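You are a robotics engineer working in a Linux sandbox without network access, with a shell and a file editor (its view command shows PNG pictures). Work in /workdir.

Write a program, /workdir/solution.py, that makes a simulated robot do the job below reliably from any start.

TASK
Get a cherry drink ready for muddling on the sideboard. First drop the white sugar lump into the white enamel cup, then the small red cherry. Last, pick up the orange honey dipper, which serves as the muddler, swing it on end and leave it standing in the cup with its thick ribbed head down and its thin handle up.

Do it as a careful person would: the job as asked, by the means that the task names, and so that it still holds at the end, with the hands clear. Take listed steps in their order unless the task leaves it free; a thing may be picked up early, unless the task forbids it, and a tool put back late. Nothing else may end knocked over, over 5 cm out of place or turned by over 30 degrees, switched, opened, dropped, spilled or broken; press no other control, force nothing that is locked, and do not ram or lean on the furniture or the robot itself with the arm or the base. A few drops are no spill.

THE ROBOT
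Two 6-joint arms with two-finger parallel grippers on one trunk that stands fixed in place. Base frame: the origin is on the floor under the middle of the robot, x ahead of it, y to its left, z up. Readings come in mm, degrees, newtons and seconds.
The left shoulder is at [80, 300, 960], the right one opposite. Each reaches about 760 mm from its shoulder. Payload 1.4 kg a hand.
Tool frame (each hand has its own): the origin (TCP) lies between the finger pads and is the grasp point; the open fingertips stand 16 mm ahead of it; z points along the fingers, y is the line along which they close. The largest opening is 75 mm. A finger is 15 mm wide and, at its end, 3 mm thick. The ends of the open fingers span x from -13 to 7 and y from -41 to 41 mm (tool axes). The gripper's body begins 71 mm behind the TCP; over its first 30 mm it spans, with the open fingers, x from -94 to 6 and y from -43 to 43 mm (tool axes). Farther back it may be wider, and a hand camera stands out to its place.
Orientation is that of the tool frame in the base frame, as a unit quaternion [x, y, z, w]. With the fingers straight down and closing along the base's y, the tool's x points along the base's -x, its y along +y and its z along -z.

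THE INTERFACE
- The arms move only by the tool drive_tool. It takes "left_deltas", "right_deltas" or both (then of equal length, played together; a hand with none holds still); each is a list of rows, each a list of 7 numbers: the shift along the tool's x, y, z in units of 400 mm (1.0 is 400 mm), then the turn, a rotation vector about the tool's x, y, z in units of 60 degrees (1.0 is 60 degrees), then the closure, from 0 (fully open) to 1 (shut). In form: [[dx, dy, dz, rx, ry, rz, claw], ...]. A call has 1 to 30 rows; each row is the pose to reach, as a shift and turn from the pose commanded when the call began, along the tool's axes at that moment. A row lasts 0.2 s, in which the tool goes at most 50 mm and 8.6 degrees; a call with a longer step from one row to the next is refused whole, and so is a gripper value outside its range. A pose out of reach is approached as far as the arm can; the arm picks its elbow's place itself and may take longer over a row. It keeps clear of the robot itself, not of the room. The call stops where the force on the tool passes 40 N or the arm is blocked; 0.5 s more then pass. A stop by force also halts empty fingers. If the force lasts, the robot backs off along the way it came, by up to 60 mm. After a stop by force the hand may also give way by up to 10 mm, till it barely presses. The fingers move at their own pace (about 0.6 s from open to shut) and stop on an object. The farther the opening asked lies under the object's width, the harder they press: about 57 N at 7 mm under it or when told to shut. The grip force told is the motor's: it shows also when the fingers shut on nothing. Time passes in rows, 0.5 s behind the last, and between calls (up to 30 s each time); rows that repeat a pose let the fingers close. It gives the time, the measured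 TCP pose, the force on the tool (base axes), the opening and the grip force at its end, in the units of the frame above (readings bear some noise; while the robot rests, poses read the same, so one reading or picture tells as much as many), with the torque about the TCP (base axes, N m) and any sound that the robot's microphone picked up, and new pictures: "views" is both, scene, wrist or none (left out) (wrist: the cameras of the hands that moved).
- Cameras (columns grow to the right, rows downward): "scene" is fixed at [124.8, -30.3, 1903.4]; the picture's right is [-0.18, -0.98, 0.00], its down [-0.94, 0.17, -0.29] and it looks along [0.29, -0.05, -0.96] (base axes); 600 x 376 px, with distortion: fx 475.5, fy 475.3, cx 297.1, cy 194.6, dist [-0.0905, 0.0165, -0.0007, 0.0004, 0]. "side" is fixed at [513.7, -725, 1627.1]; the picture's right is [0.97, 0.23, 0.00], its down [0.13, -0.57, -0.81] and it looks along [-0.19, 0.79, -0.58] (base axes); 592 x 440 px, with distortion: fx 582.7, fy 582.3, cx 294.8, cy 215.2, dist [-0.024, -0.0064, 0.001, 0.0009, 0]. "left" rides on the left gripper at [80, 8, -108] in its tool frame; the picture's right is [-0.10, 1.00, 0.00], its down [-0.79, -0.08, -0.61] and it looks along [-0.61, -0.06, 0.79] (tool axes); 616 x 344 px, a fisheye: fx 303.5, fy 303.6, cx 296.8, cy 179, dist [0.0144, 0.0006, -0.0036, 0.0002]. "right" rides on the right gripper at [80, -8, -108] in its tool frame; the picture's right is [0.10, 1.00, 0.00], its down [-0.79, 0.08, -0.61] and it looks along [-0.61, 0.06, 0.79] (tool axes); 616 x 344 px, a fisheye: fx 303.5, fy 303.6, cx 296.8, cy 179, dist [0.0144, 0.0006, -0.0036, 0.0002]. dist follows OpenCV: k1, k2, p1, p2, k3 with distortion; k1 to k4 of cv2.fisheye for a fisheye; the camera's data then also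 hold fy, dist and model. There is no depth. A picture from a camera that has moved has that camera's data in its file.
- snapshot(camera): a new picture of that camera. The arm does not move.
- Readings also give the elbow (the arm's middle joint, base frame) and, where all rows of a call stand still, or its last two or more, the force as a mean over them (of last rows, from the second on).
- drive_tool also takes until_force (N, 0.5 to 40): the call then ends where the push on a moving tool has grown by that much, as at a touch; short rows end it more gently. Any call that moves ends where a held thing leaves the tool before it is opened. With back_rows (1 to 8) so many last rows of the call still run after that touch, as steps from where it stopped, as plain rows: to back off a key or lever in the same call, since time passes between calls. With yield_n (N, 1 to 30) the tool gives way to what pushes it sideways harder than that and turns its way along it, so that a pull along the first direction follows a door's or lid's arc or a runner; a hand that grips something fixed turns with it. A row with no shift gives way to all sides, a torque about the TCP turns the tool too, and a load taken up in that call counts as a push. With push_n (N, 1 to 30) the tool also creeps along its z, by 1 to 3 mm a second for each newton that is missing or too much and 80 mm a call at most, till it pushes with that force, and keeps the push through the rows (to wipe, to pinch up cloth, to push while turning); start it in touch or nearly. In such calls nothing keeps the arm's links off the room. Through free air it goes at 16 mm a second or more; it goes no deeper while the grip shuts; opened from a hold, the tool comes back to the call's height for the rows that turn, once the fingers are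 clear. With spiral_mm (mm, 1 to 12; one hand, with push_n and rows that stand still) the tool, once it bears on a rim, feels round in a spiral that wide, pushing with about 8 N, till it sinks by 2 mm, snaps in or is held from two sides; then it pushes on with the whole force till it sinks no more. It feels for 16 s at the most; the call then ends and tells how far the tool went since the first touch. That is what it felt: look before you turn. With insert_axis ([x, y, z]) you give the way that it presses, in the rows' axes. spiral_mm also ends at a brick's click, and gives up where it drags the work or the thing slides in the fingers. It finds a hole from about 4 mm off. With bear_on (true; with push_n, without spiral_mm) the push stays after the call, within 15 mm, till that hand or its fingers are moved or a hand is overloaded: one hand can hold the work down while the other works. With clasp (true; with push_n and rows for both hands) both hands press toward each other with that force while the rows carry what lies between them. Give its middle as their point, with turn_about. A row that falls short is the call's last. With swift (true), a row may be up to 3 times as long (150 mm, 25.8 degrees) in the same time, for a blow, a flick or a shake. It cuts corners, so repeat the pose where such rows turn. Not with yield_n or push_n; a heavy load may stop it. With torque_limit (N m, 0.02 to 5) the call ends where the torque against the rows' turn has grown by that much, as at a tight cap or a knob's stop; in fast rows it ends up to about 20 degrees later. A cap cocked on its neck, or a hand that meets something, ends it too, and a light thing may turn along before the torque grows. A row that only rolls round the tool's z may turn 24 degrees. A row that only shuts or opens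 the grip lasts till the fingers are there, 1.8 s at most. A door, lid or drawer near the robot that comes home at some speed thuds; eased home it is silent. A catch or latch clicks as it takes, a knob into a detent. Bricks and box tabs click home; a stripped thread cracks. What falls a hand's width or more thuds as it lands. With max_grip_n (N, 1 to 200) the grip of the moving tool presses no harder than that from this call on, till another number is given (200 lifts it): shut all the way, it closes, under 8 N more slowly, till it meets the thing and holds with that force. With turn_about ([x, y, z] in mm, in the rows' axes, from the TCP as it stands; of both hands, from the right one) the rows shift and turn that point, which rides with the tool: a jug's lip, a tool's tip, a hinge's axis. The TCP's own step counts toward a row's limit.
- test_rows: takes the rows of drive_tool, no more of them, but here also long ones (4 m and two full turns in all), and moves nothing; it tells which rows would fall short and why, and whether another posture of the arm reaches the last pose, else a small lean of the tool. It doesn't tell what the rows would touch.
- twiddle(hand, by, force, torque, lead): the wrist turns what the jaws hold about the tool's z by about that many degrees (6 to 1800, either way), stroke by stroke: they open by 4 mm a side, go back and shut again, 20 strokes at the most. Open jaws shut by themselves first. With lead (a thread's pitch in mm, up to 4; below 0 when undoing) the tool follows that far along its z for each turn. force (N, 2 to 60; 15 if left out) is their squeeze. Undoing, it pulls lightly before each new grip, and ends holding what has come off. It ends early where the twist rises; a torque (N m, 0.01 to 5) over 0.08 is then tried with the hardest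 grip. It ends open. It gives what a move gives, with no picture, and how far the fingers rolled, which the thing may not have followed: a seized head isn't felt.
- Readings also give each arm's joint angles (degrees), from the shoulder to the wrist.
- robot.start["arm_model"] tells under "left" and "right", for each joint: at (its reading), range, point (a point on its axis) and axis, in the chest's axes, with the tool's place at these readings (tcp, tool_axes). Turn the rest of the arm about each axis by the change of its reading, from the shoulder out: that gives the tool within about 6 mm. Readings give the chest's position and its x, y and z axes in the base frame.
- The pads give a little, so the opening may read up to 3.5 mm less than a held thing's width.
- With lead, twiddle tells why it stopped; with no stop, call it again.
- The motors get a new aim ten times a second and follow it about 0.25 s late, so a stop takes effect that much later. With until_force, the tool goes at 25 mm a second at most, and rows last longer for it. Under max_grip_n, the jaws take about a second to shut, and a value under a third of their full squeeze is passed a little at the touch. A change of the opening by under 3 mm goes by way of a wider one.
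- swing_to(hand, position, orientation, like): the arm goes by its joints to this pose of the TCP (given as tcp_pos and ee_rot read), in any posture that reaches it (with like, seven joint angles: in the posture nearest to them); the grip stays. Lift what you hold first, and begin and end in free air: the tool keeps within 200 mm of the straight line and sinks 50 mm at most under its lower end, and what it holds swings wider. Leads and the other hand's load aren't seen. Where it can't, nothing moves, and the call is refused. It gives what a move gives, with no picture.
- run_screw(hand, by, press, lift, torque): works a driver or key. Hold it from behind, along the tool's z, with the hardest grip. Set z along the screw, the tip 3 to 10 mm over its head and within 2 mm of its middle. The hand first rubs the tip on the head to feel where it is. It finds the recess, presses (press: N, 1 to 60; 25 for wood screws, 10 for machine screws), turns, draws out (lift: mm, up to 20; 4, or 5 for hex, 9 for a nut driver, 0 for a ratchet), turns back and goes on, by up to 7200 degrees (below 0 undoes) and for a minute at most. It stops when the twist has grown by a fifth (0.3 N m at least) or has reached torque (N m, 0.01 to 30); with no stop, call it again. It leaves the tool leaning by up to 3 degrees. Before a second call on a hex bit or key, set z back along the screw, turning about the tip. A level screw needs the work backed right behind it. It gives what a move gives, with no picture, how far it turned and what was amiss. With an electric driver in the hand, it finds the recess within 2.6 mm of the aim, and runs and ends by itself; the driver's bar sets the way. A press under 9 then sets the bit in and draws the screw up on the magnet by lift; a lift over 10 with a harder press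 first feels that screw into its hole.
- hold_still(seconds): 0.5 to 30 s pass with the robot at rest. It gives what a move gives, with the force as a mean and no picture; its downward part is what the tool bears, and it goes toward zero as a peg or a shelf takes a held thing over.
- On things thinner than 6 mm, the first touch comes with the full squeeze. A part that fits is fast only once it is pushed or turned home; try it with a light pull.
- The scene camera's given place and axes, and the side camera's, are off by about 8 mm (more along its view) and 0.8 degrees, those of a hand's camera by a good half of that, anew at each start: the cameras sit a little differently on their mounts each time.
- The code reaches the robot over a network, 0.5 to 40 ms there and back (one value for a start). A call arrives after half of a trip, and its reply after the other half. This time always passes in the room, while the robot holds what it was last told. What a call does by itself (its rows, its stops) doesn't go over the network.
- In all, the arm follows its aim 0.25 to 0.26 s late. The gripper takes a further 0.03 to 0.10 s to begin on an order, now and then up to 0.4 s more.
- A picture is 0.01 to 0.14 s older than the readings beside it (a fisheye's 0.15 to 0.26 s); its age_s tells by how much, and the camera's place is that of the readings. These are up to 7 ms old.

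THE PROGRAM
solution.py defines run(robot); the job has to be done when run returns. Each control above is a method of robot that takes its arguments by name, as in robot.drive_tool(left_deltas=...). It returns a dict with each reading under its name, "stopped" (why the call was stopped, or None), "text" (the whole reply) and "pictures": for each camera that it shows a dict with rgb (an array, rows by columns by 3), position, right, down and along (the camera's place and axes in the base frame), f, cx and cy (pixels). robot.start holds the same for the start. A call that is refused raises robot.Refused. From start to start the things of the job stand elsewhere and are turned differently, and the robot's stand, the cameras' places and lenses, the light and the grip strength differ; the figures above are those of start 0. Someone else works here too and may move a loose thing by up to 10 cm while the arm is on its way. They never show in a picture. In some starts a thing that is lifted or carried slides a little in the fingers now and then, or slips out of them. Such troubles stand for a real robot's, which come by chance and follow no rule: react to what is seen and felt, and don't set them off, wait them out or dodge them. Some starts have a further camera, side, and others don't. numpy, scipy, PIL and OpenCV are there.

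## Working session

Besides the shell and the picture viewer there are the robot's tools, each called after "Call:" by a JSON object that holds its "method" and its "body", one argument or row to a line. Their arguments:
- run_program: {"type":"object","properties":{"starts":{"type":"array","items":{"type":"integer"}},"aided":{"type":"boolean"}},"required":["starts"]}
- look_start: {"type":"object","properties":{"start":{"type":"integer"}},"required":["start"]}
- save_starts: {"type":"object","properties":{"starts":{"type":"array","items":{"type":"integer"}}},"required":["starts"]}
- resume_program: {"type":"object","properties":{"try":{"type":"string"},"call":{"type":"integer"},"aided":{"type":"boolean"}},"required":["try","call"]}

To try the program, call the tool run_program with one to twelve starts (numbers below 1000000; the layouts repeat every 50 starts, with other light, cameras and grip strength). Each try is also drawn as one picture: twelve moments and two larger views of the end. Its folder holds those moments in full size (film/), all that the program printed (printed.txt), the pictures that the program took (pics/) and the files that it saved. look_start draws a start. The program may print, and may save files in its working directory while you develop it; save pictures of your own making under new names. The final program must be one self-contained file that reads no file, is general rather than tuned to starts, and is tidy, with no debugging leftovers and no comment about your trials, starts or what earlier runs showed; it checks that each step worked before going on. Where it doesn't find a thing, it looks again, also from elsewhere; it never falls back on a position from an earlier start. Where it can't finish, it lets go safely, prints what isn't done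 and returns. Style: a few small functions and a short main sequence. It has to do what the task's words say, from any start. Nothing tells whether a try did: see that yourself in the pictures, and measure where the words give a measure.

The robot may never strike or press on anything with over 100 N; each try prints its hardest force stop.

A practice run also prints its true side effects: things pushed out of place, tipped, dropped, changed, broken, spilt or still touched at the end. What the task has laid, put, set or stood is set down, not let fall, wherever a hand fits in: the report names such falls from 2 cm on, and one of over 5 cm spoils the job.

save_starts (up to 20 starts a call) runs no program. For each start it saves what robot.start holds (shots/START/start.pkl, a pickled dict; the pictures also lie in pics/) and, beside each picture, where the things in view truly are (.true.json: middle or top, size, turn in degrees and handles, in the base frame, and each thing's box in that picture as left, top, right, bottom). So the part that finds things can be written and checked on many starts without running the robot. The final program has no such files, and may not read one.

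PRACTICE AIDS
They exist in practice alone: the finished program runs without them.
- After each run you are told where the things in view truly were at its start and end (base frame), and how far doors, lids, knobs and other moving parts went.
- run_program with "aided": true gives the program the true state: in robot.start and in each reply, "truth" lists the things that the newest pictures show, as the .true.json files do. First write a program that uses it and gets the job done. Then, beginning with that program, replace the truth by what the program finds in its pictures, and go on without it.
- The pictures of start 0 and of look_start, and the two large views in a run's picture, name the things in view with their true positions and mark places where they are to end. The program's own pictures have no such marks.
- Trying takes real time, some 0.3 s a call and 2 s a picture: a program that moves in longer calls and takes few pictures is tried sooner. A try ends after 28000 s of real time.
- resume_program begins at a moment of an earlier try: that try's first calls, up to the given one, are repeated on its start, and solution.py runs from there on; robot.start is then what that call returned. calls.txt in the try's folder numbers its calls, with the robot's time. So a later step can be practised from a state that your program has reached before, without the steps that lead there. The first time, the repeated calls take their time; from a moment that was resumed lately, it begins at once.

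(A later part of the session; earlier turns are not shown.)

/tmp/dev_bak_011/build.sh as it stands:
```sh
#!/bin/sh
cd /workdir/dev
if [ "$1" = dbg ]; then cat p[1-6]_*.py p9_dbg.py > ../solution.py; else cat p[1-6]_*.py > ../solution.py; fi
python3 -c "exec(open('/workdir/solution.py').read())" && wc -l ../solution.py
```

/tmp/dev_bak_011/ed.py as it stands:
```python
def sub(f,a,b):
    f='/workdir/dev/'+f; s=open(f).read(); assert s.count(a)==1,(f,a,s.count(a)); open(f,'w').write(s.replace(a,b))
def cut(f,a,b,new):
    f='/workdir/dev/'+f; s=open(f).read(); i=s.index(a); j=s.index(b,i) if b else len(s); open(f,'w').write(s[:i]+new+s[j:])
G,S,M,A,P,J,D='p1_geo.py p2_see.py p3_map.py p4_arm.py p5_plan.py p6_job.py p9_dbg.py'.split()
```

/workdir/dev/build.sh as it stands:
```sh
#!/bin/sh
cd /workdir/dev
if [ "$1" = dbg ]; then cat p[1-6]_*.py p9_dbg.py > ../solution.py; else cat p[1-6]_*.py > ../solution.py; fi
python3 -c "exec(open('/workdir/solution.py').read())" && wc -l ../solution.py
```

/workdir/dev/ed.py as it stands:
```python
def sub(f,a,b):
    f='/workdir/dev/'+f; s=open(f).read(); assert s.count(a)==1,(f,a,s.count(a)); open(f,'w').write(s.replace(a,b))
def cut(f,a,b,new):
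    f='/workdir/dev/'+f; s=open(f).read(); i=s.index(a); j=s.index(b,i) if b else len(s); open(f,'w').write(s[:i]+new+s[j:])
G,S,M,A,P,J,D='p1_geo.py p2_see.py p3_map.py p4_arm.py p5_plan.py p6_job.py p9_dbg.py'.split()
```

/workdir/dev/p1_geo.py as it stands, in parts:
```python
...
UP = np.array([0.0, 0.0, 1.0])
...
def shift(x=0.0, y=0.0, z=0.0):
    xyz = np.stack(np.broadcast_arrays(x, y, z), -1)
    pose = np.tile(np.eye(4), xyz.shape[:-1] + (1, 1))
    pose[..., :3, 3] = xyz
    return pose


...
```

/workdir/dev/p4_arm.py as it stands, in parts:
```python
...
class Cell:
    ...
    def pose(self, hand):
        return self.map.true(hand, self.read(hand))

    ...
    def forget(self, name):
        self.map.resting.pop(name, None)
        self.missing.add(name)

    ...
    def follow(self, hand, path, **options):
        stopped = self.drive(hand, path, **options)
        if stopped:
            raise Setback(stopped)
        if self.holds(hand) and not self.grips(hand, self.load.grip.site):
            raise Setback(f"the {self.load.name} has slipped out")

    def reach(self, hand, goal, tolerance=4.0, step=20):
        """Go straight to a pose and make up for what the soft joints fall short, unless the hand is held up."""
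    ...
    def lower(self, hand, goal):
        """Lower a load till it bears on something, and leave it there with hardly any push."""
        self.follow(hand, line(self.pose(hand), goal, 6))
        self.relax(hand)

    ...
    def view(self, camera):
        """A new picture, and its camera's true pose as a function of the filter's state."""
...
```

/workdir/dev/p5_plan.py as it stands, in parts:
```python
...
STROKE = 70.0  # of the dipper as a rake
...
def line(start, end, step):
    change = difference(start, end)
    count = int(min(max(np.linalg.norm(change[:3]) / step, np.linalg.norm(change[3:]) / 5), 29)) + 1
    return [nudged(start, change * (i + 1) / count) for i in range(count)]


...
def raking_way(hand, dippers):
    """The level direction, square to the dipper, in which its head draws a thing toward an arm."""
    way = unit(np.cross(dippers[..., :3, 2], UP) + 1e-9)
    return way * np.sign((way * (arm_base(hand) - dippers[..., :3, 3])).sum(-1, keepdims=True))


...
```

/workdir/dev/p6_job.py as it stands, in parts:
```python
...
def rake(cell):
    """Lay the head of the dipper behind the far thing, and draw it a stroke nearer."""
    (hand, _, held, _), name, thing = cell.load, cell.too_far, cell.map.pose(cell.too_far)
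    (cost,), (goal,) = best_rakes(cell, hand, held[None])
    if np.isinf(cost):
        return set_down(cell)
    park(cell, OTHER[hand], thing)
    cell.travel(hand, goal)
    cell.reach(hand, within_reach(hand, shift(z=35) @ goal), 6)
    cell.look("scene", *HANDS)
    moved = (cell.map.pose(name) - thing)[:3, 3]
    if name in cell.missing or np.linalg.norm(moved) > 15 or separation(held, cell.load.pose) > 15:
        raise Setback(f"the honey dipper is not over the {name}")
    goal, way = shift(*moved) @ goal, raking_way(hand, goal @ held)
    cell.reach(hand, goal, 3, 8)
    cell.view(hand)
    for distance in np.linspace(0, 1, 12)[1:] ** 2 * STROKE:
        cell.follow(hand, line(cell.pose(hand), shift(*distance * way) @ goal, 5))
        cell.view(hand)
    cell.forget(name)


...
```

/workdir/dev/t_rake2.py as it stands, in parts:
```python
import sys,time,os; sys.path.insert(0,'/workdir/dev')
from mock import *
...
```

```bash
cd /workdir && cat dev/p2_see.py dev/p9_dbg.py
```

```text
# ---------------------------------------------------------------- pictures

Sighting = namedtuple("Sighting", "pose support")
LEAST_SUPPORT = {SUGAR: 0.7, CUP: 0.6, CHERRY: 0.4, DIPPER: 0.5}  # the share of a silhouette that must lie on edges
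HUES = {  # the ranges of a thing's redness and yellowness, as logarithms of colour ratios
    SUGAR: [(-1, 0.4), (-1, 0.22)],
    CUP: [(-1, 0.5), (-1, 0.22)],
    CHERRY: [(0.7, 4), (-3, -0.34)],
    DIPPER: [(0.35, 1.5), (0.23, 3)],
}


class View:
    """A picture, with the pose its camera truly had and a mask of what is hidden in it."""

    def __init__(self, picture, pose):
        self.pose, self.fisheye = pose, picture["model"] == "fisheye"
        self.matrix = np.array([[picture["f"], 0, picture["cx"]], [0, picture["fy"], picture["cy"]], [0, 0, 1.0]])
        self.dist = np.array(picture["dist"], float)
        self.rgb = picture["rgb"].astype(np.float32)
        self.hidden = np.zeros(self.rgb.shape[:2], np.uint8)
        r, g, b = cv2.split(np.log(cv2.GaussianBlur(self.rgb, (0, 0), 0.7) + 4))
        self.wood = (r - g > 0.36) & (r > 3.3)
        pale, red, orange = 1.4 * g - r, r + b - 2 * g, (r + g) / 2 - b
        self.light, self.hues = g, (r - g, 1.6 * g - b - 0.6 * r)
        self.likeness = {SUGAR: pale, CUP: pale, CHERRY: red, DIPPER: orange if self.fisheye else 0.3 * g - red}
        self.orange = np.clip(self.above_wood(orange) - 0.2, -0.15, 0.6)

    def above_wood(self, image):
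        return image - (np.median(image[self.wood]) if self.wood.any() else 0)

    def range_to(self, pose):
        return np.linalg.norm(pose[:3, 3] - self.pose[:3, 3])

    def pixels(self, points):
        local = apply(np.linalg.inv(self.pose), points)
        local[..., 2] = np.maximum(local[..., 2], 0.4 * np.hypot(local[..., 0], local[..., 1]) + 1e-6)
        lens = cv2.fisheye if self.fisheye else cv2
        uv = lens.projectPoints(local.reshape(-1, 1, 3), np.zeros(3), np.zeros(3), self.matrix, self.dist)[0]
        return uv.reshape(local.shape[:-1] + (2,))

    def rays(self, uv):
        lens = cv2.fisheye if self.fisheye else cv2
        flat = lens.undistortPoints(np.reshape(uv, (-1, 1, 2)).astype(float), self.matrix, self.dist)[:, 0]
        return unit(np.c_[flat, np.ones(len(flat))] @ self.pose[:3, :3].T)

    def at_height(self, uv, z):
        rays = self.rays(uv)
        return self.pose[:3, 3] + rays * (z - self.pose[2, 3]) / np.minimum(rays[:, 2:], -1e-6)

    def hide(self, points):
        ahead = points[(points - self.pose[:3, 3]) @ self.pose[:3, 2] > 0]
        if len(ahead):
            hull = cv2.convexHull(self.pixels(ahead).round().astype(np.int32))
            cv2.fillConvexPoly(self.hidden, hull, 1)
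            cv2.polylines(self.hidden, [hull], True, 1, 5)

    def hide_thing(self, name, pose):
        for part in SHAPES[name]:
            self.hide(apply(pose, part))

    def fall(self, name, inner, outer):
        """How much a thing's colour falls off from the inner points to the outer ones."""
        fall = sample(self.likeness[name], inner) - sample(self.likeness[name], outer)
        if name == CUP and self.fisheye:  # it may be lighter or darker than the wall behind it
            (light, red), (wall, tint) = ([sample(a, uv) for a in (self.light, self.hues[0])] for uv in (inner, outer))
            step = (abs(light - wall) + 2 * abs(red - tint)) * (np.maximum(red, tint) < 0.36)
            fall = np.maximum(fall, np.minimum(step, 0.3))
        return np.clip(fall, -0.6, 0.6)

    def colours(self, uv):
        return np.stack([sample(channel, uv) for channel in cv2.split(self.rgb)], -1)

    def shows(self, uv):
        return sample(1 - self.hidden, uv, 0) > 0


def sample(image, uv, order=1):
    return map_coordinates(image, [uv[..., 1], uv[..., 0]], order=order, mode="nearest" if order else "constant")


def outline(view, name, pose):
    """Points on a thing's silhouette: in its own frame, in the picture, and their outward normals."""
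    parts = [view.pixels(apply(pose, part)).astype(np.float32) for part in SHAPES[name]]
    hulls = [cv2.convexHull(uv, returnPoints=False)[:, 0] for uv in parts]
    rows = []
    for part, uv, hull in zip(SHAPES[name], parts, hulls):
        loop = np.r_[hull, hull[0]]
        sides = np.diff(uv[loop], axis=0)
        along = np.r_[0, np.cumsum(np.linalg.norm(sides, axis=1) + 1e-6)]
        stops = np.linspace(0, along[-1], int(np.clip(along[-1] / 2.5, 20, 70)), endpoint=False)
        points = np.stack([np.interp(stops, along, column) for column in part[loop].T], -1)
        sides = (sides / np.diff(along)[:, None])[np.searchsorted(along, stops, "right") - 1]
        others = [u[h] for u, h in zip(parts, hulls) if u is not uv]
        for point, pixel, side in zip(points, view.pixels(apply(pose, points)), sides):
            if not rows or all(cv2.pointPolygonTest(other, tuple(pixel), True) < -1 for other in others):
                rows.append([*point, *pixel, side[1], -side[0]])
    return np.split(np.array(rows), [3, 5], axis=1)


def visible(view, name, pose):
    """The share of a thing's silhouette that the picture shows."""
    return view.shows(outline(view, name, pose)[1]).mean()


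def slide(view, name, pose, radius):
    """Slide a silhouette over the picture to where it stands out most; gives that contrast and pose."""
    _, uv, normals = outline(view, name, pose)
    steps = np.linspace(-radius, radius, 2 * int(np.clip(radius / 2, 3, 20)) + 1)
    shifts = np.stack(grid(steps, steps), -1)
    spots, across = uv + shifts[:, None], normals * np.clip(np.ptp(uv, axis=0).max() / 20, 1.5, 4)
    shown = view.shows(spots)
    contrast = (view.fall(name, spots - across, spots + across) * shown).mean(1) / np.maximum(shown.mean(1), 0.55)
    ray = view.rays(view.pixels([pose[:3, 3]]) + shifts[contrast.argmax()])[0]
    return contrast.max(), placed(pose, view.pose[:3, 3] + ray * view.range_to(pose))


def edges(view, name, uv, normals, reach):
    """The thing's edge along each normal, and whether there is one."""
    offsets = np.arange(-reach - 2.5, reach + 2.6, 0.5)
    lines = uv[:, None] + offsets[:, None] * normals[:, None]
    slope = np.linalg.norm(gaussian_filter1d(view.colours(lines), 1.6, axis=1, order=1), axis=2)[:, 4:-4]
    fall = np.maximum(view.fall(name, lines[:, :-8], lines[:, 8:]), 0)
    best = (np.sqrt(slope) * fall).argmax(1)
    weights = slope * (abs(np.arange(slope.shape[1]) - best[:, None]) <= 3)
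    weights = np.maximum(weights - weights.max(1, keepdims=True) / 2, 1e-9)
    found = uv + normals * (weights @ offsets[4:-4] / weights.sum(1))[:, None]
    return found, (fall[np.arange(len(uv)), best] > 0.15) & view.shows(found + 2 * normals)


def align(view, name, pose, freedom):
    """Fit a silhouette to the edges. Each row of `freedom` is a likely change of the pose."""
    x = np.zeros(len(freedom))
    for reach in (6, 3, 2):
        points, uv, normals = outline(view, name, nudged(pose, x @ freedom))
        found, good = edges(view, name, uv, normals, reach)
        if good.sum() < 10:
            return Sighting(pose, 0.0)

        def misfit(x):
            moved = view.pixels(apply(nudged(pose, x @ freedom), points[good]))
            return np.r_[np.arcsinh(((moved - found[good]) * normals[good]).sum(1)), x]

        fit = least_squares(misfit, x, max_nfev=12)
        x = fit.x
    close = abs(fit.fun[:good.sum()]) < 1.25
    return Sighting(nudged(pose, x @ freedom), close.sum() / max(view.shows(uv).sum(), len(uv) / 2))


def match(view, name, pose, radius):
    """The best fit of a thing that rests on the sideboard near this pose, in doubt turned as it is."""
    contrast, pose = slide(view, name, pose, radius)
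    loose = 0.02 * view.range_to(pose)
    freedom = np.diag([loose, loose, loose, 0, 0, 10.0 * (len(POSTURES[name]) > 1)])
    freedom = freedom[freedom.any(1)]
    tries = [slide(view, name, placed(posture, pose[:3, 3]), 5) for posture in POSTURES[name]]
    gains = [gain - 0.01 * max(resting_height(name, other) - resting_height(name, pose), 0) for gain, other in tries]
    fits = [align(view, name, pose, freedom)]
    if max(gains) > contrast + 0.03:
        turned = align(view, name, tries[np.argmax(gains)][1], freedom)
        fits += [turned] * int(turned.support > 0.5)
    return max(fits, key=lambda fit: fit.support * visible(view, name, fit.pose))


def orange_within(view, parts):
    """How orange the pixels are that these convex parts cover; wood and wall are below 0."""
    mask = np.zeros_like(view.hidden)
    for part in parts:
        cv2.fillConvexPoly(mask, cv2.convexHull(np.int32(16 * view.pixels(part))), 1, shift=4)
    return view.orange[mask > view.hidden]


def slipped(held, swing, x=0.0, z=0.0):
    """The dipper's pose in a hand after it has swung about the gripped end of its handle, and slid."""
    pivot = shift(*apply(held, [[0, 0, HANDLE_END.along]])[0])
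    return shift(x, 0, z) @ pivot @ turn("y", swing) @ np.linalg.inv(pivot) @ held


def match_held(views, tool, held):
    """The dipper's pose in a hand that best covers what is orange in the pictures."""
    def score(change):
        parts = [apply(tool @ slipped(held, *change), part * [0.94, 0.94, 1]) for part in SHAPES[DIPPER]]
        covers = [orange_within(view, parts) for view in views]
        likely = 1 - np.sum(np.square(change / [160, 45, 45]))
        return likely * np.prod([4 + max(cover.sum(), 0) / np.sqrt(len(cover) + 50) for cover in covers])

    best = max(box(range(-90, 91, 6), [-7, 0, 7], [-7, 0, 7]), key=score)
    for step in (4, 3, 2, 1, 1):
        best = max(best + box(*[[-step, 0, step]] * 3), key=score)
    return slipped(held, *best)


def blobs(view, name):
    """Places on the sideboard where a patch has about the colour and size of the thing."""
    likeness, posture = view.above_wood(view.likeness[name]), POSTURES[name][0]
    places = []
    for level in (0.35, 0.55, 0.8):
        mask = (likeness > level) & (view.hidden == 0)
        _, _, stats, centres = cv2.connectedComponentsWithStats(mask.astype(np.uint8))
        for area, place in zip(stats[1:, 4], view.at_height(centres, resting_height(name, posture))[1:]):
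            if area < 8 or (place[:2] < WORK_AREA[0]).any() or (place[:2] > WORK_AREA[1]).any():
                continue
            shape = view.pixels(apply(placed(posture, place), SHAPES[name][0])).astype(np.float32)
            new = all(np.linalg.norm(place - other) > 8 for other in places)
            if new and 0.3 < area / (cv2.contourArea(cv2.convexHull(shape)) + 1) < 2.2:
                places.append(place)
    return places


def around(view, name, pose):
    """Pixels on a ring round a thing."""
    _, uv, normals = outline(view, name, pose)
    return uv + normals * np.clip(np.ptp(uv, axis=0).max() / 4, 4, 12)


def wood_around(view, name, pose):
    return np.mean(sample(np.uint8(view.wood > view.hidden), around(view, name, pose), 0))


def core(view, name, pose):
    """Pixels well inside a thing's silhouette, as far as the picture shows them."""
    uv = view.pixels(apply(pose, SURFACES[name] * (0.85 if name == CUP else 0.55)))
    return uv[view.shows(uv)]


def has_colour(view, name, pose):
    hues = [sample(hue, core(view, name, pose)) for hue in view.hues]
    red, yellow = [np.median(sample(hue, around(view, name, pose))) for hue in view.hues]
    if name in (SUGAR, CUP):  # in a shadow, white takes on the tint of the wood
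        hues[0] -= max(red - 0.7, 0)
    elif name == DIPPER:  # its orange is only a little yellower than the wood
        hues[1] -= yellow
    return all(len(hue) and low < np.median(hue) < high for hue, (low, high) in zip(hues, HUES[name]))


def is_bare(view, name, pose):
    """Whether the picture shows plain wood where a thing should be, and not just the thing in a shadow."""
    wood = sample(np.uint8(view.wood), core(view, name, pose), 0)
    if len(wood) < 0.4 * len(SURFACES[name]) or wood.mean() < 0.8 or has_colour(view, name, pose):
        return False
    _, uv, normals = outline(view, name, pose)
    lines = uv[:, None] + np.arange(-6, 7)[:, None] * normals[:, None]
    colours = np.log(view.colours(lines) + 8)
    steps = np.linalg.norm(colours[:, 3:] - colours[:, :-3], axis=2).max(1)
    return np.median(steps * view.shows(uv)) < 0.6


def detect(view, name, front):
    """Search all of the sideboard, from its front edge on, for a thing."""
    best, least = None, 0.62 if name in (SUGAR, CUP) else 0.45
    for place in blobs(view, name):
        pose = placed(POSTURES[name][0], place)
        if place[0] > front - 30 and wood_around(view, name, pose) > 0.3:
            seen = match(view, name, pose, 5)
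            score = seen.support * wood_around(view, name, seen.pose)
            if score > least and has_colour(view, name, seen.pose):
                best, least = seen, score
    return best


def pale_and_bare(view):
    """Which cells of the work area the picture shows as something pale, and which as bare wood all round."""
    uv = view.pixels(CELLS)
    wood, shown = sample(view.wood.astype(np.uint8), uv, 0) > 0, view.shows(uv)
    pale = sample(view.rgb[..., 1], uv) > 1.6 * np.median(view.rgb[..., 1][view.wood])
    return pale & shown & ~wood, binary_erosion(wood & shown, np.ones((3, 3)))


def front_edge(view):
    """How far ahead the sideboard begins, told from where its dark top meets the pale wall."""
    xs = np.arange(680, 1000, 4)
    uv = view.pixels(box(xs, range(-300, 301, 20), [TABLE])).reshape(len(xs), -1, 2)
    shade, shown = np.log(sample(view.rgb[..., 1], uv) + 4), view.shows(uv)
    return xs[2 + ((shade[4:] - shade[:-4]) * shown[4:] * shown[:-4]).mean(1).argmax()] - DEPTH


def cherry_side(view, cup):
    """The way from the cup's axis to the cherry in it. If it does not show, it lies behind the near wall."""
    spots = apply(cup, rings(*[(radius, -20) for radius in (5, 12, 19, 26)]))
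    red = sample(view.likeness[CHERRY], view.pixels(spots)) > 0.6
    return unit(((spots[red].mean(0) if red.any() else view.pose[:3, 3]) - cup[:3, 3])[:2] + 1e-6)


def fingertip_offset(view, tips):
    """How far the camera must be shifted for these fingertips to lie where the picture has them."""
    green, seen = view.rgb[..., 1], []
    for u, v in view.pixels(tips):
        window = cv2.getRectSubPix(green, (81, 71), (u, v))
        window = cv2.resize(window, None, fx=4, fy=4, interpolation=cv2.INTER_CUBIC)
        dark, light = np.percentile(window, [3, 70])
        _, labels, stats, _ = cv2.connectedComponentsWithStats((window < (dark + light) / 2).astype(np.uint8))
        if light < 2 * dark or len(stats) < 2:
            return None
        rows, columns = np.nonzero(labels == 1 + stats[1:, 4].argmax())
        seen.append([u - 40.4 + columns[rows < rows.min() + 6].mean() / 4, v - 35.5 + rows.min() / 4])
    fit = least_squares(lambda offset: (view.pixels(tips - offset) - seen).ravel(), np.zeros(3))
    return fit.x if abs(fit.fun).max() < 3 and np.linalg.norm(fit.x) < 25 else None


# ======== development only
import pickle as _pickle, sys as _sys, traceback as _tb, time as _time
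_L, _V, _PIC = [], [], [0]
_NM = {'sugar lump': SUGAR, 'cherry': CHERRY, 'enamel cup': CUP, 'honey dipper': DIPPER}
_TRUTH, _PREV = {}, {}
def _log(*a): _L.append(' '.join(str(x) for x in a))
def _r(v, n=1): return '(' + ' '.join('%.*f' % (n, x) for x in np.ravel(v)) + ')'
def _stack():
    f, out = _sys._getframe(2), []
    while f and len(out) < 6:
        if f.f_code.co_name not in ('drive', 'follow', 'w', 'run', '_run', 'put_in_cup', 'persist', '<genexpr>', 'view', 'call', '<module>'): out.append(f.f_code.co_name)
        if f.f_code.co_name == 'run': break
        f = f.f_back
    return '<'.join(out[:3])
class _Robot:
    def __init__(s, r): s.r, s.start, s.Refused, s.n = r, r.start, r.Refused, 0
    def __getattr__(s, k):
        def call(**kw):
            o = getattr(s.r, k)(**kw); s.n += 1; _PIC[0] = s.n
            for t in o.get('truth') or []:
                if t['name'] in _NM: _TRUTH[_NM[t['name']]] = t
            return o
        return call
def _wrap(owner, name, after):
    f = getattr(owner, name) if owner else globals()[name]
    def w(*a, **k):
        o = f(*a, **k); after(o, *a, **k); return o
    setattr(owner, name, w) if owner else globals().__setitem__(name, w)
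def _drive(o, c, h, path, **k):
    P = c.pose(h); low = apply(P, c.carried(h))[:, 2].min() - TABLE
    _log('#%d t%.0f' % (_PIC[0], c.state['time_s']), _stack(), h[0], 'n%d' % len(path), 'at', _r(P[:3, 3], 0), 'err', _r(difference(path[-1], P)), 'lead', _r(difference(c.read(h), pose_at(h, c.aim[h]))[:3], 0), 'el%.0f' % c.joints(h)[2], 'low %.1f' % low, 'F', _r(c.state[h + '_ft_force'], 0), 'w', c.width(h), c.state[h + '_grasp_force'], k or '', 'STOP ' + o[8:90] if o else '')
    if separation(path[-1], P) > 16 and not o: _log('   SHORT', [l for l in c.state['text'].split('\n') if not l.startswith(('left_', 'right_', 'chest', 'time_s'))][:3], _r(joints_for(h, P), 0), _r(joints_for(h, path[-1]), 0), c.state[h + '_joint angles'])
_wrap(Cell, 'drive', _drive)
def _view(o, c, cam, **k):
    o[0].k = len(_V)
    _V.append(dict(n=_PIC[0], cam=cam, where=_stack(), picture=c.state['pictures'][cam], pose=o[0].pose.copy(), hidden=o[0].hidden.copy(), truth=dict(_TRUTH), seen=[],
                   map={n: c.map.pose(n) for n in c.map.resting}, tool={h: c.pose(h) for h in HANDS}, width={h: c.width(h) for h in HANDS}, load=tuple(c.load)[:3] if c.load else None))
    _log('#%d view%d' % (_PIC[0], len(_V) - 1), cam, _stack(), 'T:' + ' '.join(n[:3] + _r(t['centre'] + [t['tilt'], t['foot_top_z'][0]], 0) for n, t in _TRUTH.items() if _PREV.get(n) != t['centre']))
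    _PREV.update({n: t['centre'] for n, t in _TRUTH.items()})
_wrap(Cell, 'view', _view)
_s0 = Map.sighted
def _sighted(m, name, seen, view, cp):
    e = -1
    if name in m.resting:
        C = cp(m.x); ray = C[:3, :3] @ view.pose[:3, :3].T @ (seen.pose[:3, 3] - view.pose[:3, 3]); e = np.linalg.norm(np.cross(unit(ray), m.pose(name)[:3, 3] - C[:3, 3]))
    o = _s0(m, name, seen, view, cp); _V[view.k]['seen'].append((name, np.linalg.inv(view.pose) @ seen.pose, seen.support))
    _L[-1] += ' | %s%s e%.1f s%.2f%s' % (_V[view.k]['cam'][0].upper(), name[:3], e, seen.support, '' if o else ' NEW%s' % _r(m.pose(name)[:2, 3], 0)); return o
Map.sighted = _sighted
_wrap(Cell, 'look', lambda o, c, *a: c.missing and _log('   MISSING', c.missing))
_wrap(None, 'choose_grip', lambda g, c, n: _log('PLAN', n, g.hand, 'direct' if g.direct else 'relay', g.site.along, g.site.width, 'cost %.1f tilt %.0f bank %.0f' % (g.cost, np.degrees(np.arctan2(-g.pose[2, 0], -g.pose[2, 2])), np.degrees(np.arcsin(g.pose[2, 1]))), _r(joints_for(g.hand, g.pose), 0)))
_wrap(None, 'calibrate', lambda o, c, h: _log('CAL', h, _r(c.camera_offset[h]), _r(c.map.x[Map.SLOTS[h]])))
_wrap(None, 'front_edge', lambda o, v: _log('FRONT', o))
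_wrap(None, 'cherry_side', lambda o, *a: _L.append(_L.pop() + ' side' + _r(o)))
def _mh(o, views, tool, held):
    for tag, H in (('was', held), ('fit', o)):
        _L[-1] += ' | HELD %s ang %.1f grip%s foot%s' % (tag, np.degrees(np.arctan2(-H[2, 2], -H[0, 2])), _r(apply(H, [[0, 0, 61]]), 0), _r(apply(tool @ H, [[0, 0, -26]]) - _V[-1]['map'].get(CUP, np.eye(4))[:3, 3] * [1, 1, 0], 0))
    for d in _V[-2:]: d['load'] = (d['load'][0], DIPPER, o)
_wrap(None, 'match_held', _mh)
_p0 = print
def print(*a, **k):
    e = _sys.exc_info()[1]
    if e is not None and not isinstance(e, Setback): _log(_tb.format_exc())
    _p0(*a, **k)
_i0 = Setback.__init__
Setback.__init__ = lambda s, *a: (_log('SETBACK', *a), _i0(s, *a))[1]
def _init(o, c, r):
    if r.start['time_s'] > 0 and CUP in _TRUTH:
        for n in (SUGAR, CHERRY):
            if n not in _TRUTH or np.linalg.norm(np.subtract(_TRUTH[n]['centre'], _TRUTH[CUP]['centre'])[:2]) < 30: c.in_cup[n] = True
_wrap(Cell, '__init__', _init)
_run = run
def run(robot):
    t0 = _time.process_time()
    if robot.start['time_s'] > 0: _TRUTH.update({_NM[t['name']]: t for t in robot.snapshot(camera='scene').get('truth') or [] if t['name'] in _NM})
    try: _run(_Robot(robot))
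    except Exception:
        _log(_tb.format_exc()); print(_tb.format_exc()[-700:])
    finally:
        _log('CPU %.0f' % (_time.process_time() - t0))
        open('log.txt', 'w').write('\n'.join(_L) + '\n'); [_pickle.dump(_V[i:i + 30], open('views%02d.pkl' % (i // 30), 'wb')) for i in range(0, len(_V), 30)]
```

```bash
cd /workdir && ls runs | tail -8 && cat dev/lg.py && python3 dev/lg.py 036_start41 'rake|PLAN|SETBACK' 230 | head -90
```

```text
m19
m2
m3
m4
m41
m5
m6
m9
import sys,glob,re
pat=re.compile(sys.argv[2] if len(sys.argv)>2 else 'PLAN|SETBACK|SHORT|HELD|T:[a-z]|NEW|MISSING|CPU|Error|STOP')
for f in sorted(glob.glob(f'/workdir/runs/{sys.argv[1]}*/log.txt')):
    print('==',f.split('/')[3]); last=None
    for l in open(f).read().split('\n'):
        if pat.search(l) and l!=last:
            print(re.sub(r'<(pick_up|stand_in|drop_in|bring_in)|look<','',l)[:int(sys.argv[3]) if len(sys.argv)>3 else 230]); last=l
== 036_start41
PLAN honey dipper right relay 0 31 cost 8.3 tilt 12 bank 10 (12 49 37 79 3 52)
PLAN honey dipper right relay 0 31 cost 8.4 tilt 16 bank 10 (13 47 40 76 6 52)
PLAN honey dipper right direct 61 9.4 cost 6.3 tilt -12 bank 25 (-2 32 72 51 -13 89)
SETBACK the honey dipper is not where it was
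PLAN honey dipper left direct 61 9.4 cost 10.3 tilt 76 bank 0 (-47 66 22 16 13 3)
SETBACK the honey dipper is not where it was
PLAN honey dipper right relay 0 31 cost 16.3 tilt 8 bank 10 (4 38 55 78 9 94)
PLAN honey dipper right direct 61 9.4 cost 9.2 tilt -12 bank 25 (-2 32 73 50 -12 90)
PLAN honey dipper left direct 61 9.4 cost 3.4 tilt 64 bank 0 (-23 33 70 14 -21 -11)
#245 t351 travel<rake<draw_nearer l n17 at (766 20 1035) err (0.3 4.4 6.1 -0.0 0.1 0.9) lead (-1 -3 -0) el23 low 102.5 F (-11 5 -1) w 11.8 49.7  
#246 t352 reach<rake<draw_nearer l n4 at (769 13 971) err (-1.7 -0.7 -1.0 0.0 0.2 -0.3) lead (1 -2 1) el23 low 36.7 F (-16 8 2) w 11.8 50.3  
#247 view66 scene rake<draw_nearer T:hon(792 29 951 130 913)
#249 view67 left rake<draw_nearer T:
#251 view68 right rake<draw_nearer T: | HELD was ang 26.0 grip(-2 -0 -2) foot(293 124 942) | HELD fit ang 13.0 grip(-4 -0 -2) foot(279 137 942) side(-1.0 0.0) | Scup e1.0 s1.00 | Rcup e1.4 s0.91
SETBACK the honey dipper is not over the cherry
#266 t374 travel<rake<draw_nearer l n18 at (771 27 1032) err (3.5 6.2 5.2 -0.5 0.4 1.0) lead (-1 -4 -11) el22 low 99.4 F (7 -2 2) w 11.8 50.6  
#267 t375 reach<rake<draw_nearer l n4 at (773 19 963) err (-0.1 1.1 -6.3 0.0 0.6 -0.2) lead (-2 -4 -4) el24 low 31.6 F (6 -2 1) w 11.8 49.9  
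#268 t376 reach<rake<draw_nearer l n1 at (773 17 964) err (-0.6 -1.1 -4.1 0.1 0.2 -0.2) lead (-2 -3 -0) el23 low 32.9 F (-7 4 1) w 11.8 50.3  
#269 view73 scene rake<draw_nearer T:hon(795 34 948 131 910)
#271 view74 left rake<draw_nearer T:
#273 view75 right rake<draw_nearer T: | HELD was ang 25.0 grip(-8 -0 -2) foot(293 124 938) | HELD fit ang 23.0 grip(-8 -0 -0) foot(293 126 938) side(-1.0 0.0) | Scup e1.0 s1.00 | Sche e4.6 s0.63 | Rcup e0.8 s0.92
#274 t379 reach<rake<draw_nearer l n4 at (775 16 944) err (-2.0 -1.0 8.9 -0.4 -1.2 -0.4) lead (1 -2 -9) el21 low 11.7 F (-13 5 2) w 11.8 50.5  
#275 t380 reach<rake<draw_nearer l n1 at (778 15 943) err (1.3 -1.2 6.8 -0.1 -0.7 0.1) lead (-1 -1 -16) el17 low 11.3 F (-15 6 3) w 11.8 50.1  
#276 t381 reach<rake<draw_nearer l n1 at (778 15 943) err (1.1 -1.2 6.8 -0.2 -1.1 -0.0) lead (-2 0 -23) el17 low 11.5 F (5 -1 3) w 11.8 50.2  
#277 t381 reach<rake<draw_nearer l n1 at (779 16 942) err (1.0 0.4 4.2 0.0 -0.6 0.1) lead (-3 -0 -27) el17 low 10.5 F (-15 6 3) w 11.8 50.0  
#279 view76 left rake<draw_nearer<make_way T:hon(800 31 928 131 890)
#280 t383 rake<draw_nearer<make_way l n2 at (778 17 942) err (1.5 -0.7 7.4 -0.4 -2.5 0.1) lead (-4 1 -34) el19 low 11.5 F (11 -5 1) w 11.8 49.9  
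#282 view77 left rake<draw_nearer<make_way T:hon(799 31 927 132 890)
#283 t385 rake<draw_nearer<make_way l n2 at (776 18 942) err (0.3 -0.6 6.8 0.1 -1.7 -0.1) lead (-5 2 -41) el21 low 10.5 F (10 -4 2) w 11.8 49.9  
#285 view78 left rake<draw_nearer<make_way T:hon(797 31 927 131 890)
#286 t387 rake<draw_nearer<make_way l n2 at (775 19 942) err (0.4 -2.0 6.9 0.2 -1.0 -0.3) lead (-6 4 -47) el23 low 9.9 F (8 -2 1) w 11.8 50.4  
#288 view79 left rake<draw_nearer<make_way T:hon(796 32 927 130 890)
#289 t389 rake<draw_nearer<make_way l n2 at (770 22 942) err (-1.6 -2.9 7.0 -0.0 -0.7 -0.6) lead (-5 8 -54) el28 low 9.5 F (9 -4 1) w 11.8 49.8  
#291 view80 left rake<draw_nearer<make_way T:hon(792 34 927 130 890)
#292 t391 rake<draw_nearer<make_way l n2 at (769 24 941) err (-0.2 -5.0 6.3 -0.2 -0.9 -1.0) lead (-5 13 -60) el30 low 8.9 F (10 -5 2) w 11.8 50.6  
#294 view81 left rake<draw_nearer<make_way T:hon(790 35 927 131 890)
#295 t394 rake<draw_nearer<make_way l n3 at (764 28 941) err (-1.2 -5.9 6.4 -0.6 -1.1 -0.9) lead (-5 19 -66) el35 low 9.0 F (11 -6 2) w 11.8 50.4  
#297 view82 left rake<draw_nearer<make_way T:che(802 72 900 14 886) hon(786 39 927 131 890)
#298 t396 rake<draw_nearer<make_way l n3 at (761 33 941) err (-0.3 -6.8 6.2 -0.6 -0.7 -0.8) lead (-6 25 -71) el38 low 8.3 F (13 -7 1) w 11.8 50.1  
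#300 view83 left rake<draw_nearer<make_way T:che(799 77 900 14 886) hon(783 44 927 131 890)
#301 t398 rake<draw_nearer<make_way l n4 at (756 43 940) err (-0.6 -4.2 5.2 -0.6 -0.8 -0.8) lead (-7 30 -75) el43 low 7.4 F (6 -5 3) w 11.8 49.6  
#303 view84 left rake<draw_nearer<make_way T:che(793 85 900 14 886) hon(778 53 927 131 890)
#304 t400 rake<draw_nearer<make_way l n3 at (750 55 940) err (-1.0 -0.9 5.0 -0.2 -0.5 -0.2) lead (-8 30 -79) el49 low 7.3 F (9 -6 2) w 11.8 49.5  
#306 view85 left rake<draw_nearer<make_way T:che(786 96 900 19 885) hon(773 65 927 131 890)
#307 t403 rake<draw_nearer<make_way l n3 at (745 63 939) err (0.3 -1.5 4.3 -0.2 -0.7 0.2) lead (-10 31 -83) el52 low 6.7 F (5 -4 4) w 11.8 50.1  
#309 view86 left rake<draw_nearer<make_way T:che(780 103 900 19 885) hon(768 74 927 131 890)
#310 t405 rake<draw_nearer<make_way l n3 at (739 75 939) err (0.7 -0.2 3.9 0.3 -0.8 -0.2) lead (-12 31 -86) el57 low 6.7 F (5 -5 3) w 11.8 50.1  
#312 view87 left rake<draw_nearer<make_way T:che(773 112 900 19 885) hon(762 85 927 131 890)
#329 t424 travel<park<rake r n3 at (294 -224 1080) err (-1.2 -0.2 -1.2 0.0 0.3 -0.4) lead (1 1 -0) el106 low 175.7 F (1 0 2) w 74.7 0.1  
#331 t429 travel<rake<draw_nearer l n16 at (770 192 1025) err (-1.5 -2.2 -5.5 0.1 1.2 0.1) lead (2 1 2) el24 low 91.2 F (-16 1 -2) w 12.0 49.9  
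#332 t430 reach<rake<draw_nearer l n4 at (780 193 967) err (-0.0 -0.4 1.1 0.1 -0.5 0.2) lead (2 1 1) el24 low 30.3 F (-12 -0 0) w 12.0 49.6  
#333 view92 scene rake<draw_nearer T:hon(780 157 957 38 921)
#335 view93 left rake<draw_nearer T:
#337 view94 right rake<draw_nearer T: | HELD was ang 24.0 grip(-14 -0 -1) foot(249 192 944) | HELD fit ang 17.0 grip(-8 -0 1) foot(239 185 945) side(-1.0 0.0) | Scup e1.1 s1.00 | Sche e2.0 s0.65 | Rcup e0.7 s1.00
#338 t434 reach<rake<draw_nearer l n5 at (780 193 936) err (0.5 -0.8 5.4 -0.2 -0.8 -0.1) lead (2 2 -5) el29 low -0.7 F (9 -1 1) w 12.0 49.8  
#339 t435 reach<rake<draw_nearer l n1 at (780 194 935) err (0.3 -0.2 3.4 -0.1 -0.4 -0.2) lead (1 2 -8) el29 low -1.9 F (-8 -1 0) w 12.0 50.2  
#340 t435 reach<rake<draw_nearer l n1 at (780 194 935) err (0.5 -0.2 3.3 -0.2 -0.4 -0.1) lead (1 2 -12) el29 low -2.1 F (-10 0 1) w 12.0 50.1  
#341 t436 reach<rake<draw_nearer l n1 at (781 194 935) err (0.5 -0.0 2.2 -0.2 -0.2 -0.0) lead (0 2 -14) el28 low -2.4 F (-11 1 2) w 12.0 50.6  
#343 view95 left rake<draw_nearer<make_way T:hon(781 157 926 38 890)
#344 t438 rake<draw_nearer<make_way l n1 at (781 193 934) err (2.1 -0.5 3.5 -0.4 -0.8 -0.0) lead (-2 3 -18) el29 low -2.4 F (0 0 1) w 12.0 49.8  
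#346 view96 left rake<draw_nearer<make_way T:hon(782 157 926 38 890)
#347 t440 rake<draw_nearer<make_way l n2 at (781 194 934) err (3.4 -0.3 3.7 -0.5 -1.3 0.1) lead (-5 3 -21) el30 low -1.8 F (9 -0 1) w 12.0 50.3  
#349 view97 left rake<draw_nearer<make_way T:hon(782 157 925 38 890)
#350 t442 rake<draw_nearer<make_way l n2 at (777 194 933) err (2.1 0.7 2.7 -0.5 -0.8 0.1) lead (-7 3 -24) el33 low -3.1 F (-7 0 1) w 12.0 50.3  
#352 view98 left rake<draw_nearer<make_way T:hon(778 157 925 38 890)
#353 t444 rake<draw_nearer<make_way l n2 at (771 194 934) err (0.6 0.9 3.5 -0.3 -0.5 0.3) lead (-8 2 -28) el36 low -2.7 F (8 0 2) w 11.9 49.8  
#355 view99 left rake<draw_nearer<make_way T:hon(773 159 925 38 890)
#356 t446 rake<draw_nearer<make_way l n2 at (768 193 934) err (3.0 0.8 3.3 -0.1 -0.5 0.2) lead (-11 1 -30) el38 low -3.1 F (16 -1 2) w 11.9 50.4  
#358 view100 left rake<draw_nearer<make_way T:hon(770 159 925 38 890)
#359 t448 rake<draw_nearer<make_way l n2 at (759 193 934) err (-0.1 1.3 3.1 -0.3 -0.3 0.4) lead (-11 0 -33) el44 low -3.4 F (10 -0 2) w 11.8 49.8  
#361 view101 left rake<draw_nearer<make_way T:che(747 130 900 14 886) hon(761 160 925 38 890)
#362 t450 rake<draw_nearer<make_way l n2 at (753 193 934) err (1.8 2.1 2.9 -0.2 -0.1 0.3) lead (-13 -2 -35) el47 low -3.8 F (8 -1 1) w 11.8 49.9  
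#364 view102 left rake<draw_nearer<make_way T:che(742 130 900 14 886) hon(756 161 925 38 890)
#365 t452 rake<draw_nearer<make_way l n3 at (745 193 934) err (2.3 2.8 2.9 -0.1 -0.5 0.2) lead (-16 -4 -38) el51 low -3.6 F (8 -0 2) w 11.9 50.4  
#367 view103 left rake<draw_nearer<make_way T:che(734 131 900 14 886) hon(748 161 925 38 890)
#368 t454 rake<draw_nearer<make_way l n3 at (735 191 934) err (1.2 2.3 3.2 0.1 -0.5 0.4) lead (-18 -6 -41) el57 low -3.5 F (13 1 1) w 11.9 49.5  
#370 view104 left rake<draw_nearer<make_way T:che(724 130 900 14 886) hon(738 160 926 38 890)
#371 t457 rake<draw_nearer<make_way l n3 at (723 189 933) err (0.8 0.8 2.6 0.1 -0.7 0.3) lead (-19 -7 -42) el62 low -3.9 F (8 1 2) w 11.6 50.0  
#373 view105 left rake<draw_nearer<make_way T:che(713 129 900 14 886) hon(726 157 926 38 890)
#374 t459 rake<draw_nearer<make_way l n3 at (712 186 933) err (2.0 -0.7 2.4 0.1 -0.3 0.1) lead (-21 -6 -44) el66 low -4.3 F (8 1 1) w 11.6 49.9  
#376 view106 left rake<draw_nearer<make_way T:che(701 128 900 14 886) hon(715 155 926 38 890)
PLAN cherry left direct 0 22 cost 2.6 tilt 48 bank 0 (-15 54 39 39 -0 -0)
PLAN honey dipper left direct 61 9.4 cost 0.0 tilt 68 bank 0 (-27 45 55 15 -25 -11)
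SETBACK the honey dipper is not where it was
PLAN honey dipper left direct 61 9.4 cost 0.0 tilt 68 bank 0 (-17 44 56 14 21 9)
```

```bash
cd /workdir && python3 - <<'E'
import sys; sys.path.insert(0,'/workdir/dev')
from ed import *
sub(J,'''    goal, way = shift(*moved) @ goal, raking_way(hand, goal @ held)
    cell.reach(hand, goal, 3, 8)
    cell.view(hand)
    for distance in np.linspace(0, 1, 12)[1:] ** 2 * STROKE:
        cell.follow(hand, line(cell.pose(hand), shift(*distance * way) @ goal, 5))
        cell.view(hand)
    cell.forget(name)
''','''    cell.lower(hand, shift(*moved - 3 * UP) @ goal)
    start, way = cell.pose(hand), raking_way(hand, goal @ held)
    for distance in np.linspace(0, STROKE, 5)[1:]:
        cell.follow(hand, line(cell.pose(hand), shift(*distance * way - UP) @ start, 4))
    cell.forget(name)
''')
E
sh dev/build.sh dbg; cat dev/t_rake2.py | head -30; timeout 500 python3 dev/t_rake2.py 2>&1 | tail -8 | cut -c1-200
```

```text
1543 ../solution.py
import sys,time,os; sys.path.insert(0,'/workdir/dev')
from mock import *
m=Mock(41)
os.makedirs('runs/m41',exist_ok=True); os.chdir('runs/m41')
r0=g['rake']; n=[0]
def rk(cell):
    o=r0(cell); n[0]+=1; m.P[CHERRY][:2,3]-=(45,10); return o
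g['rake']=rk
g['run'](m); print(m.inside,m.notes,n)
['sugar lump', 'cherry', 'honey dipper'] ['sug in r10 z955', 'set z903 t0', 'set z915 t90', 'HIT che', 'set z913 t90', 'set z912 t89', 'che in r12 z965', 'HIT cup', 'hon in r16 z895 t1'] [3]
```

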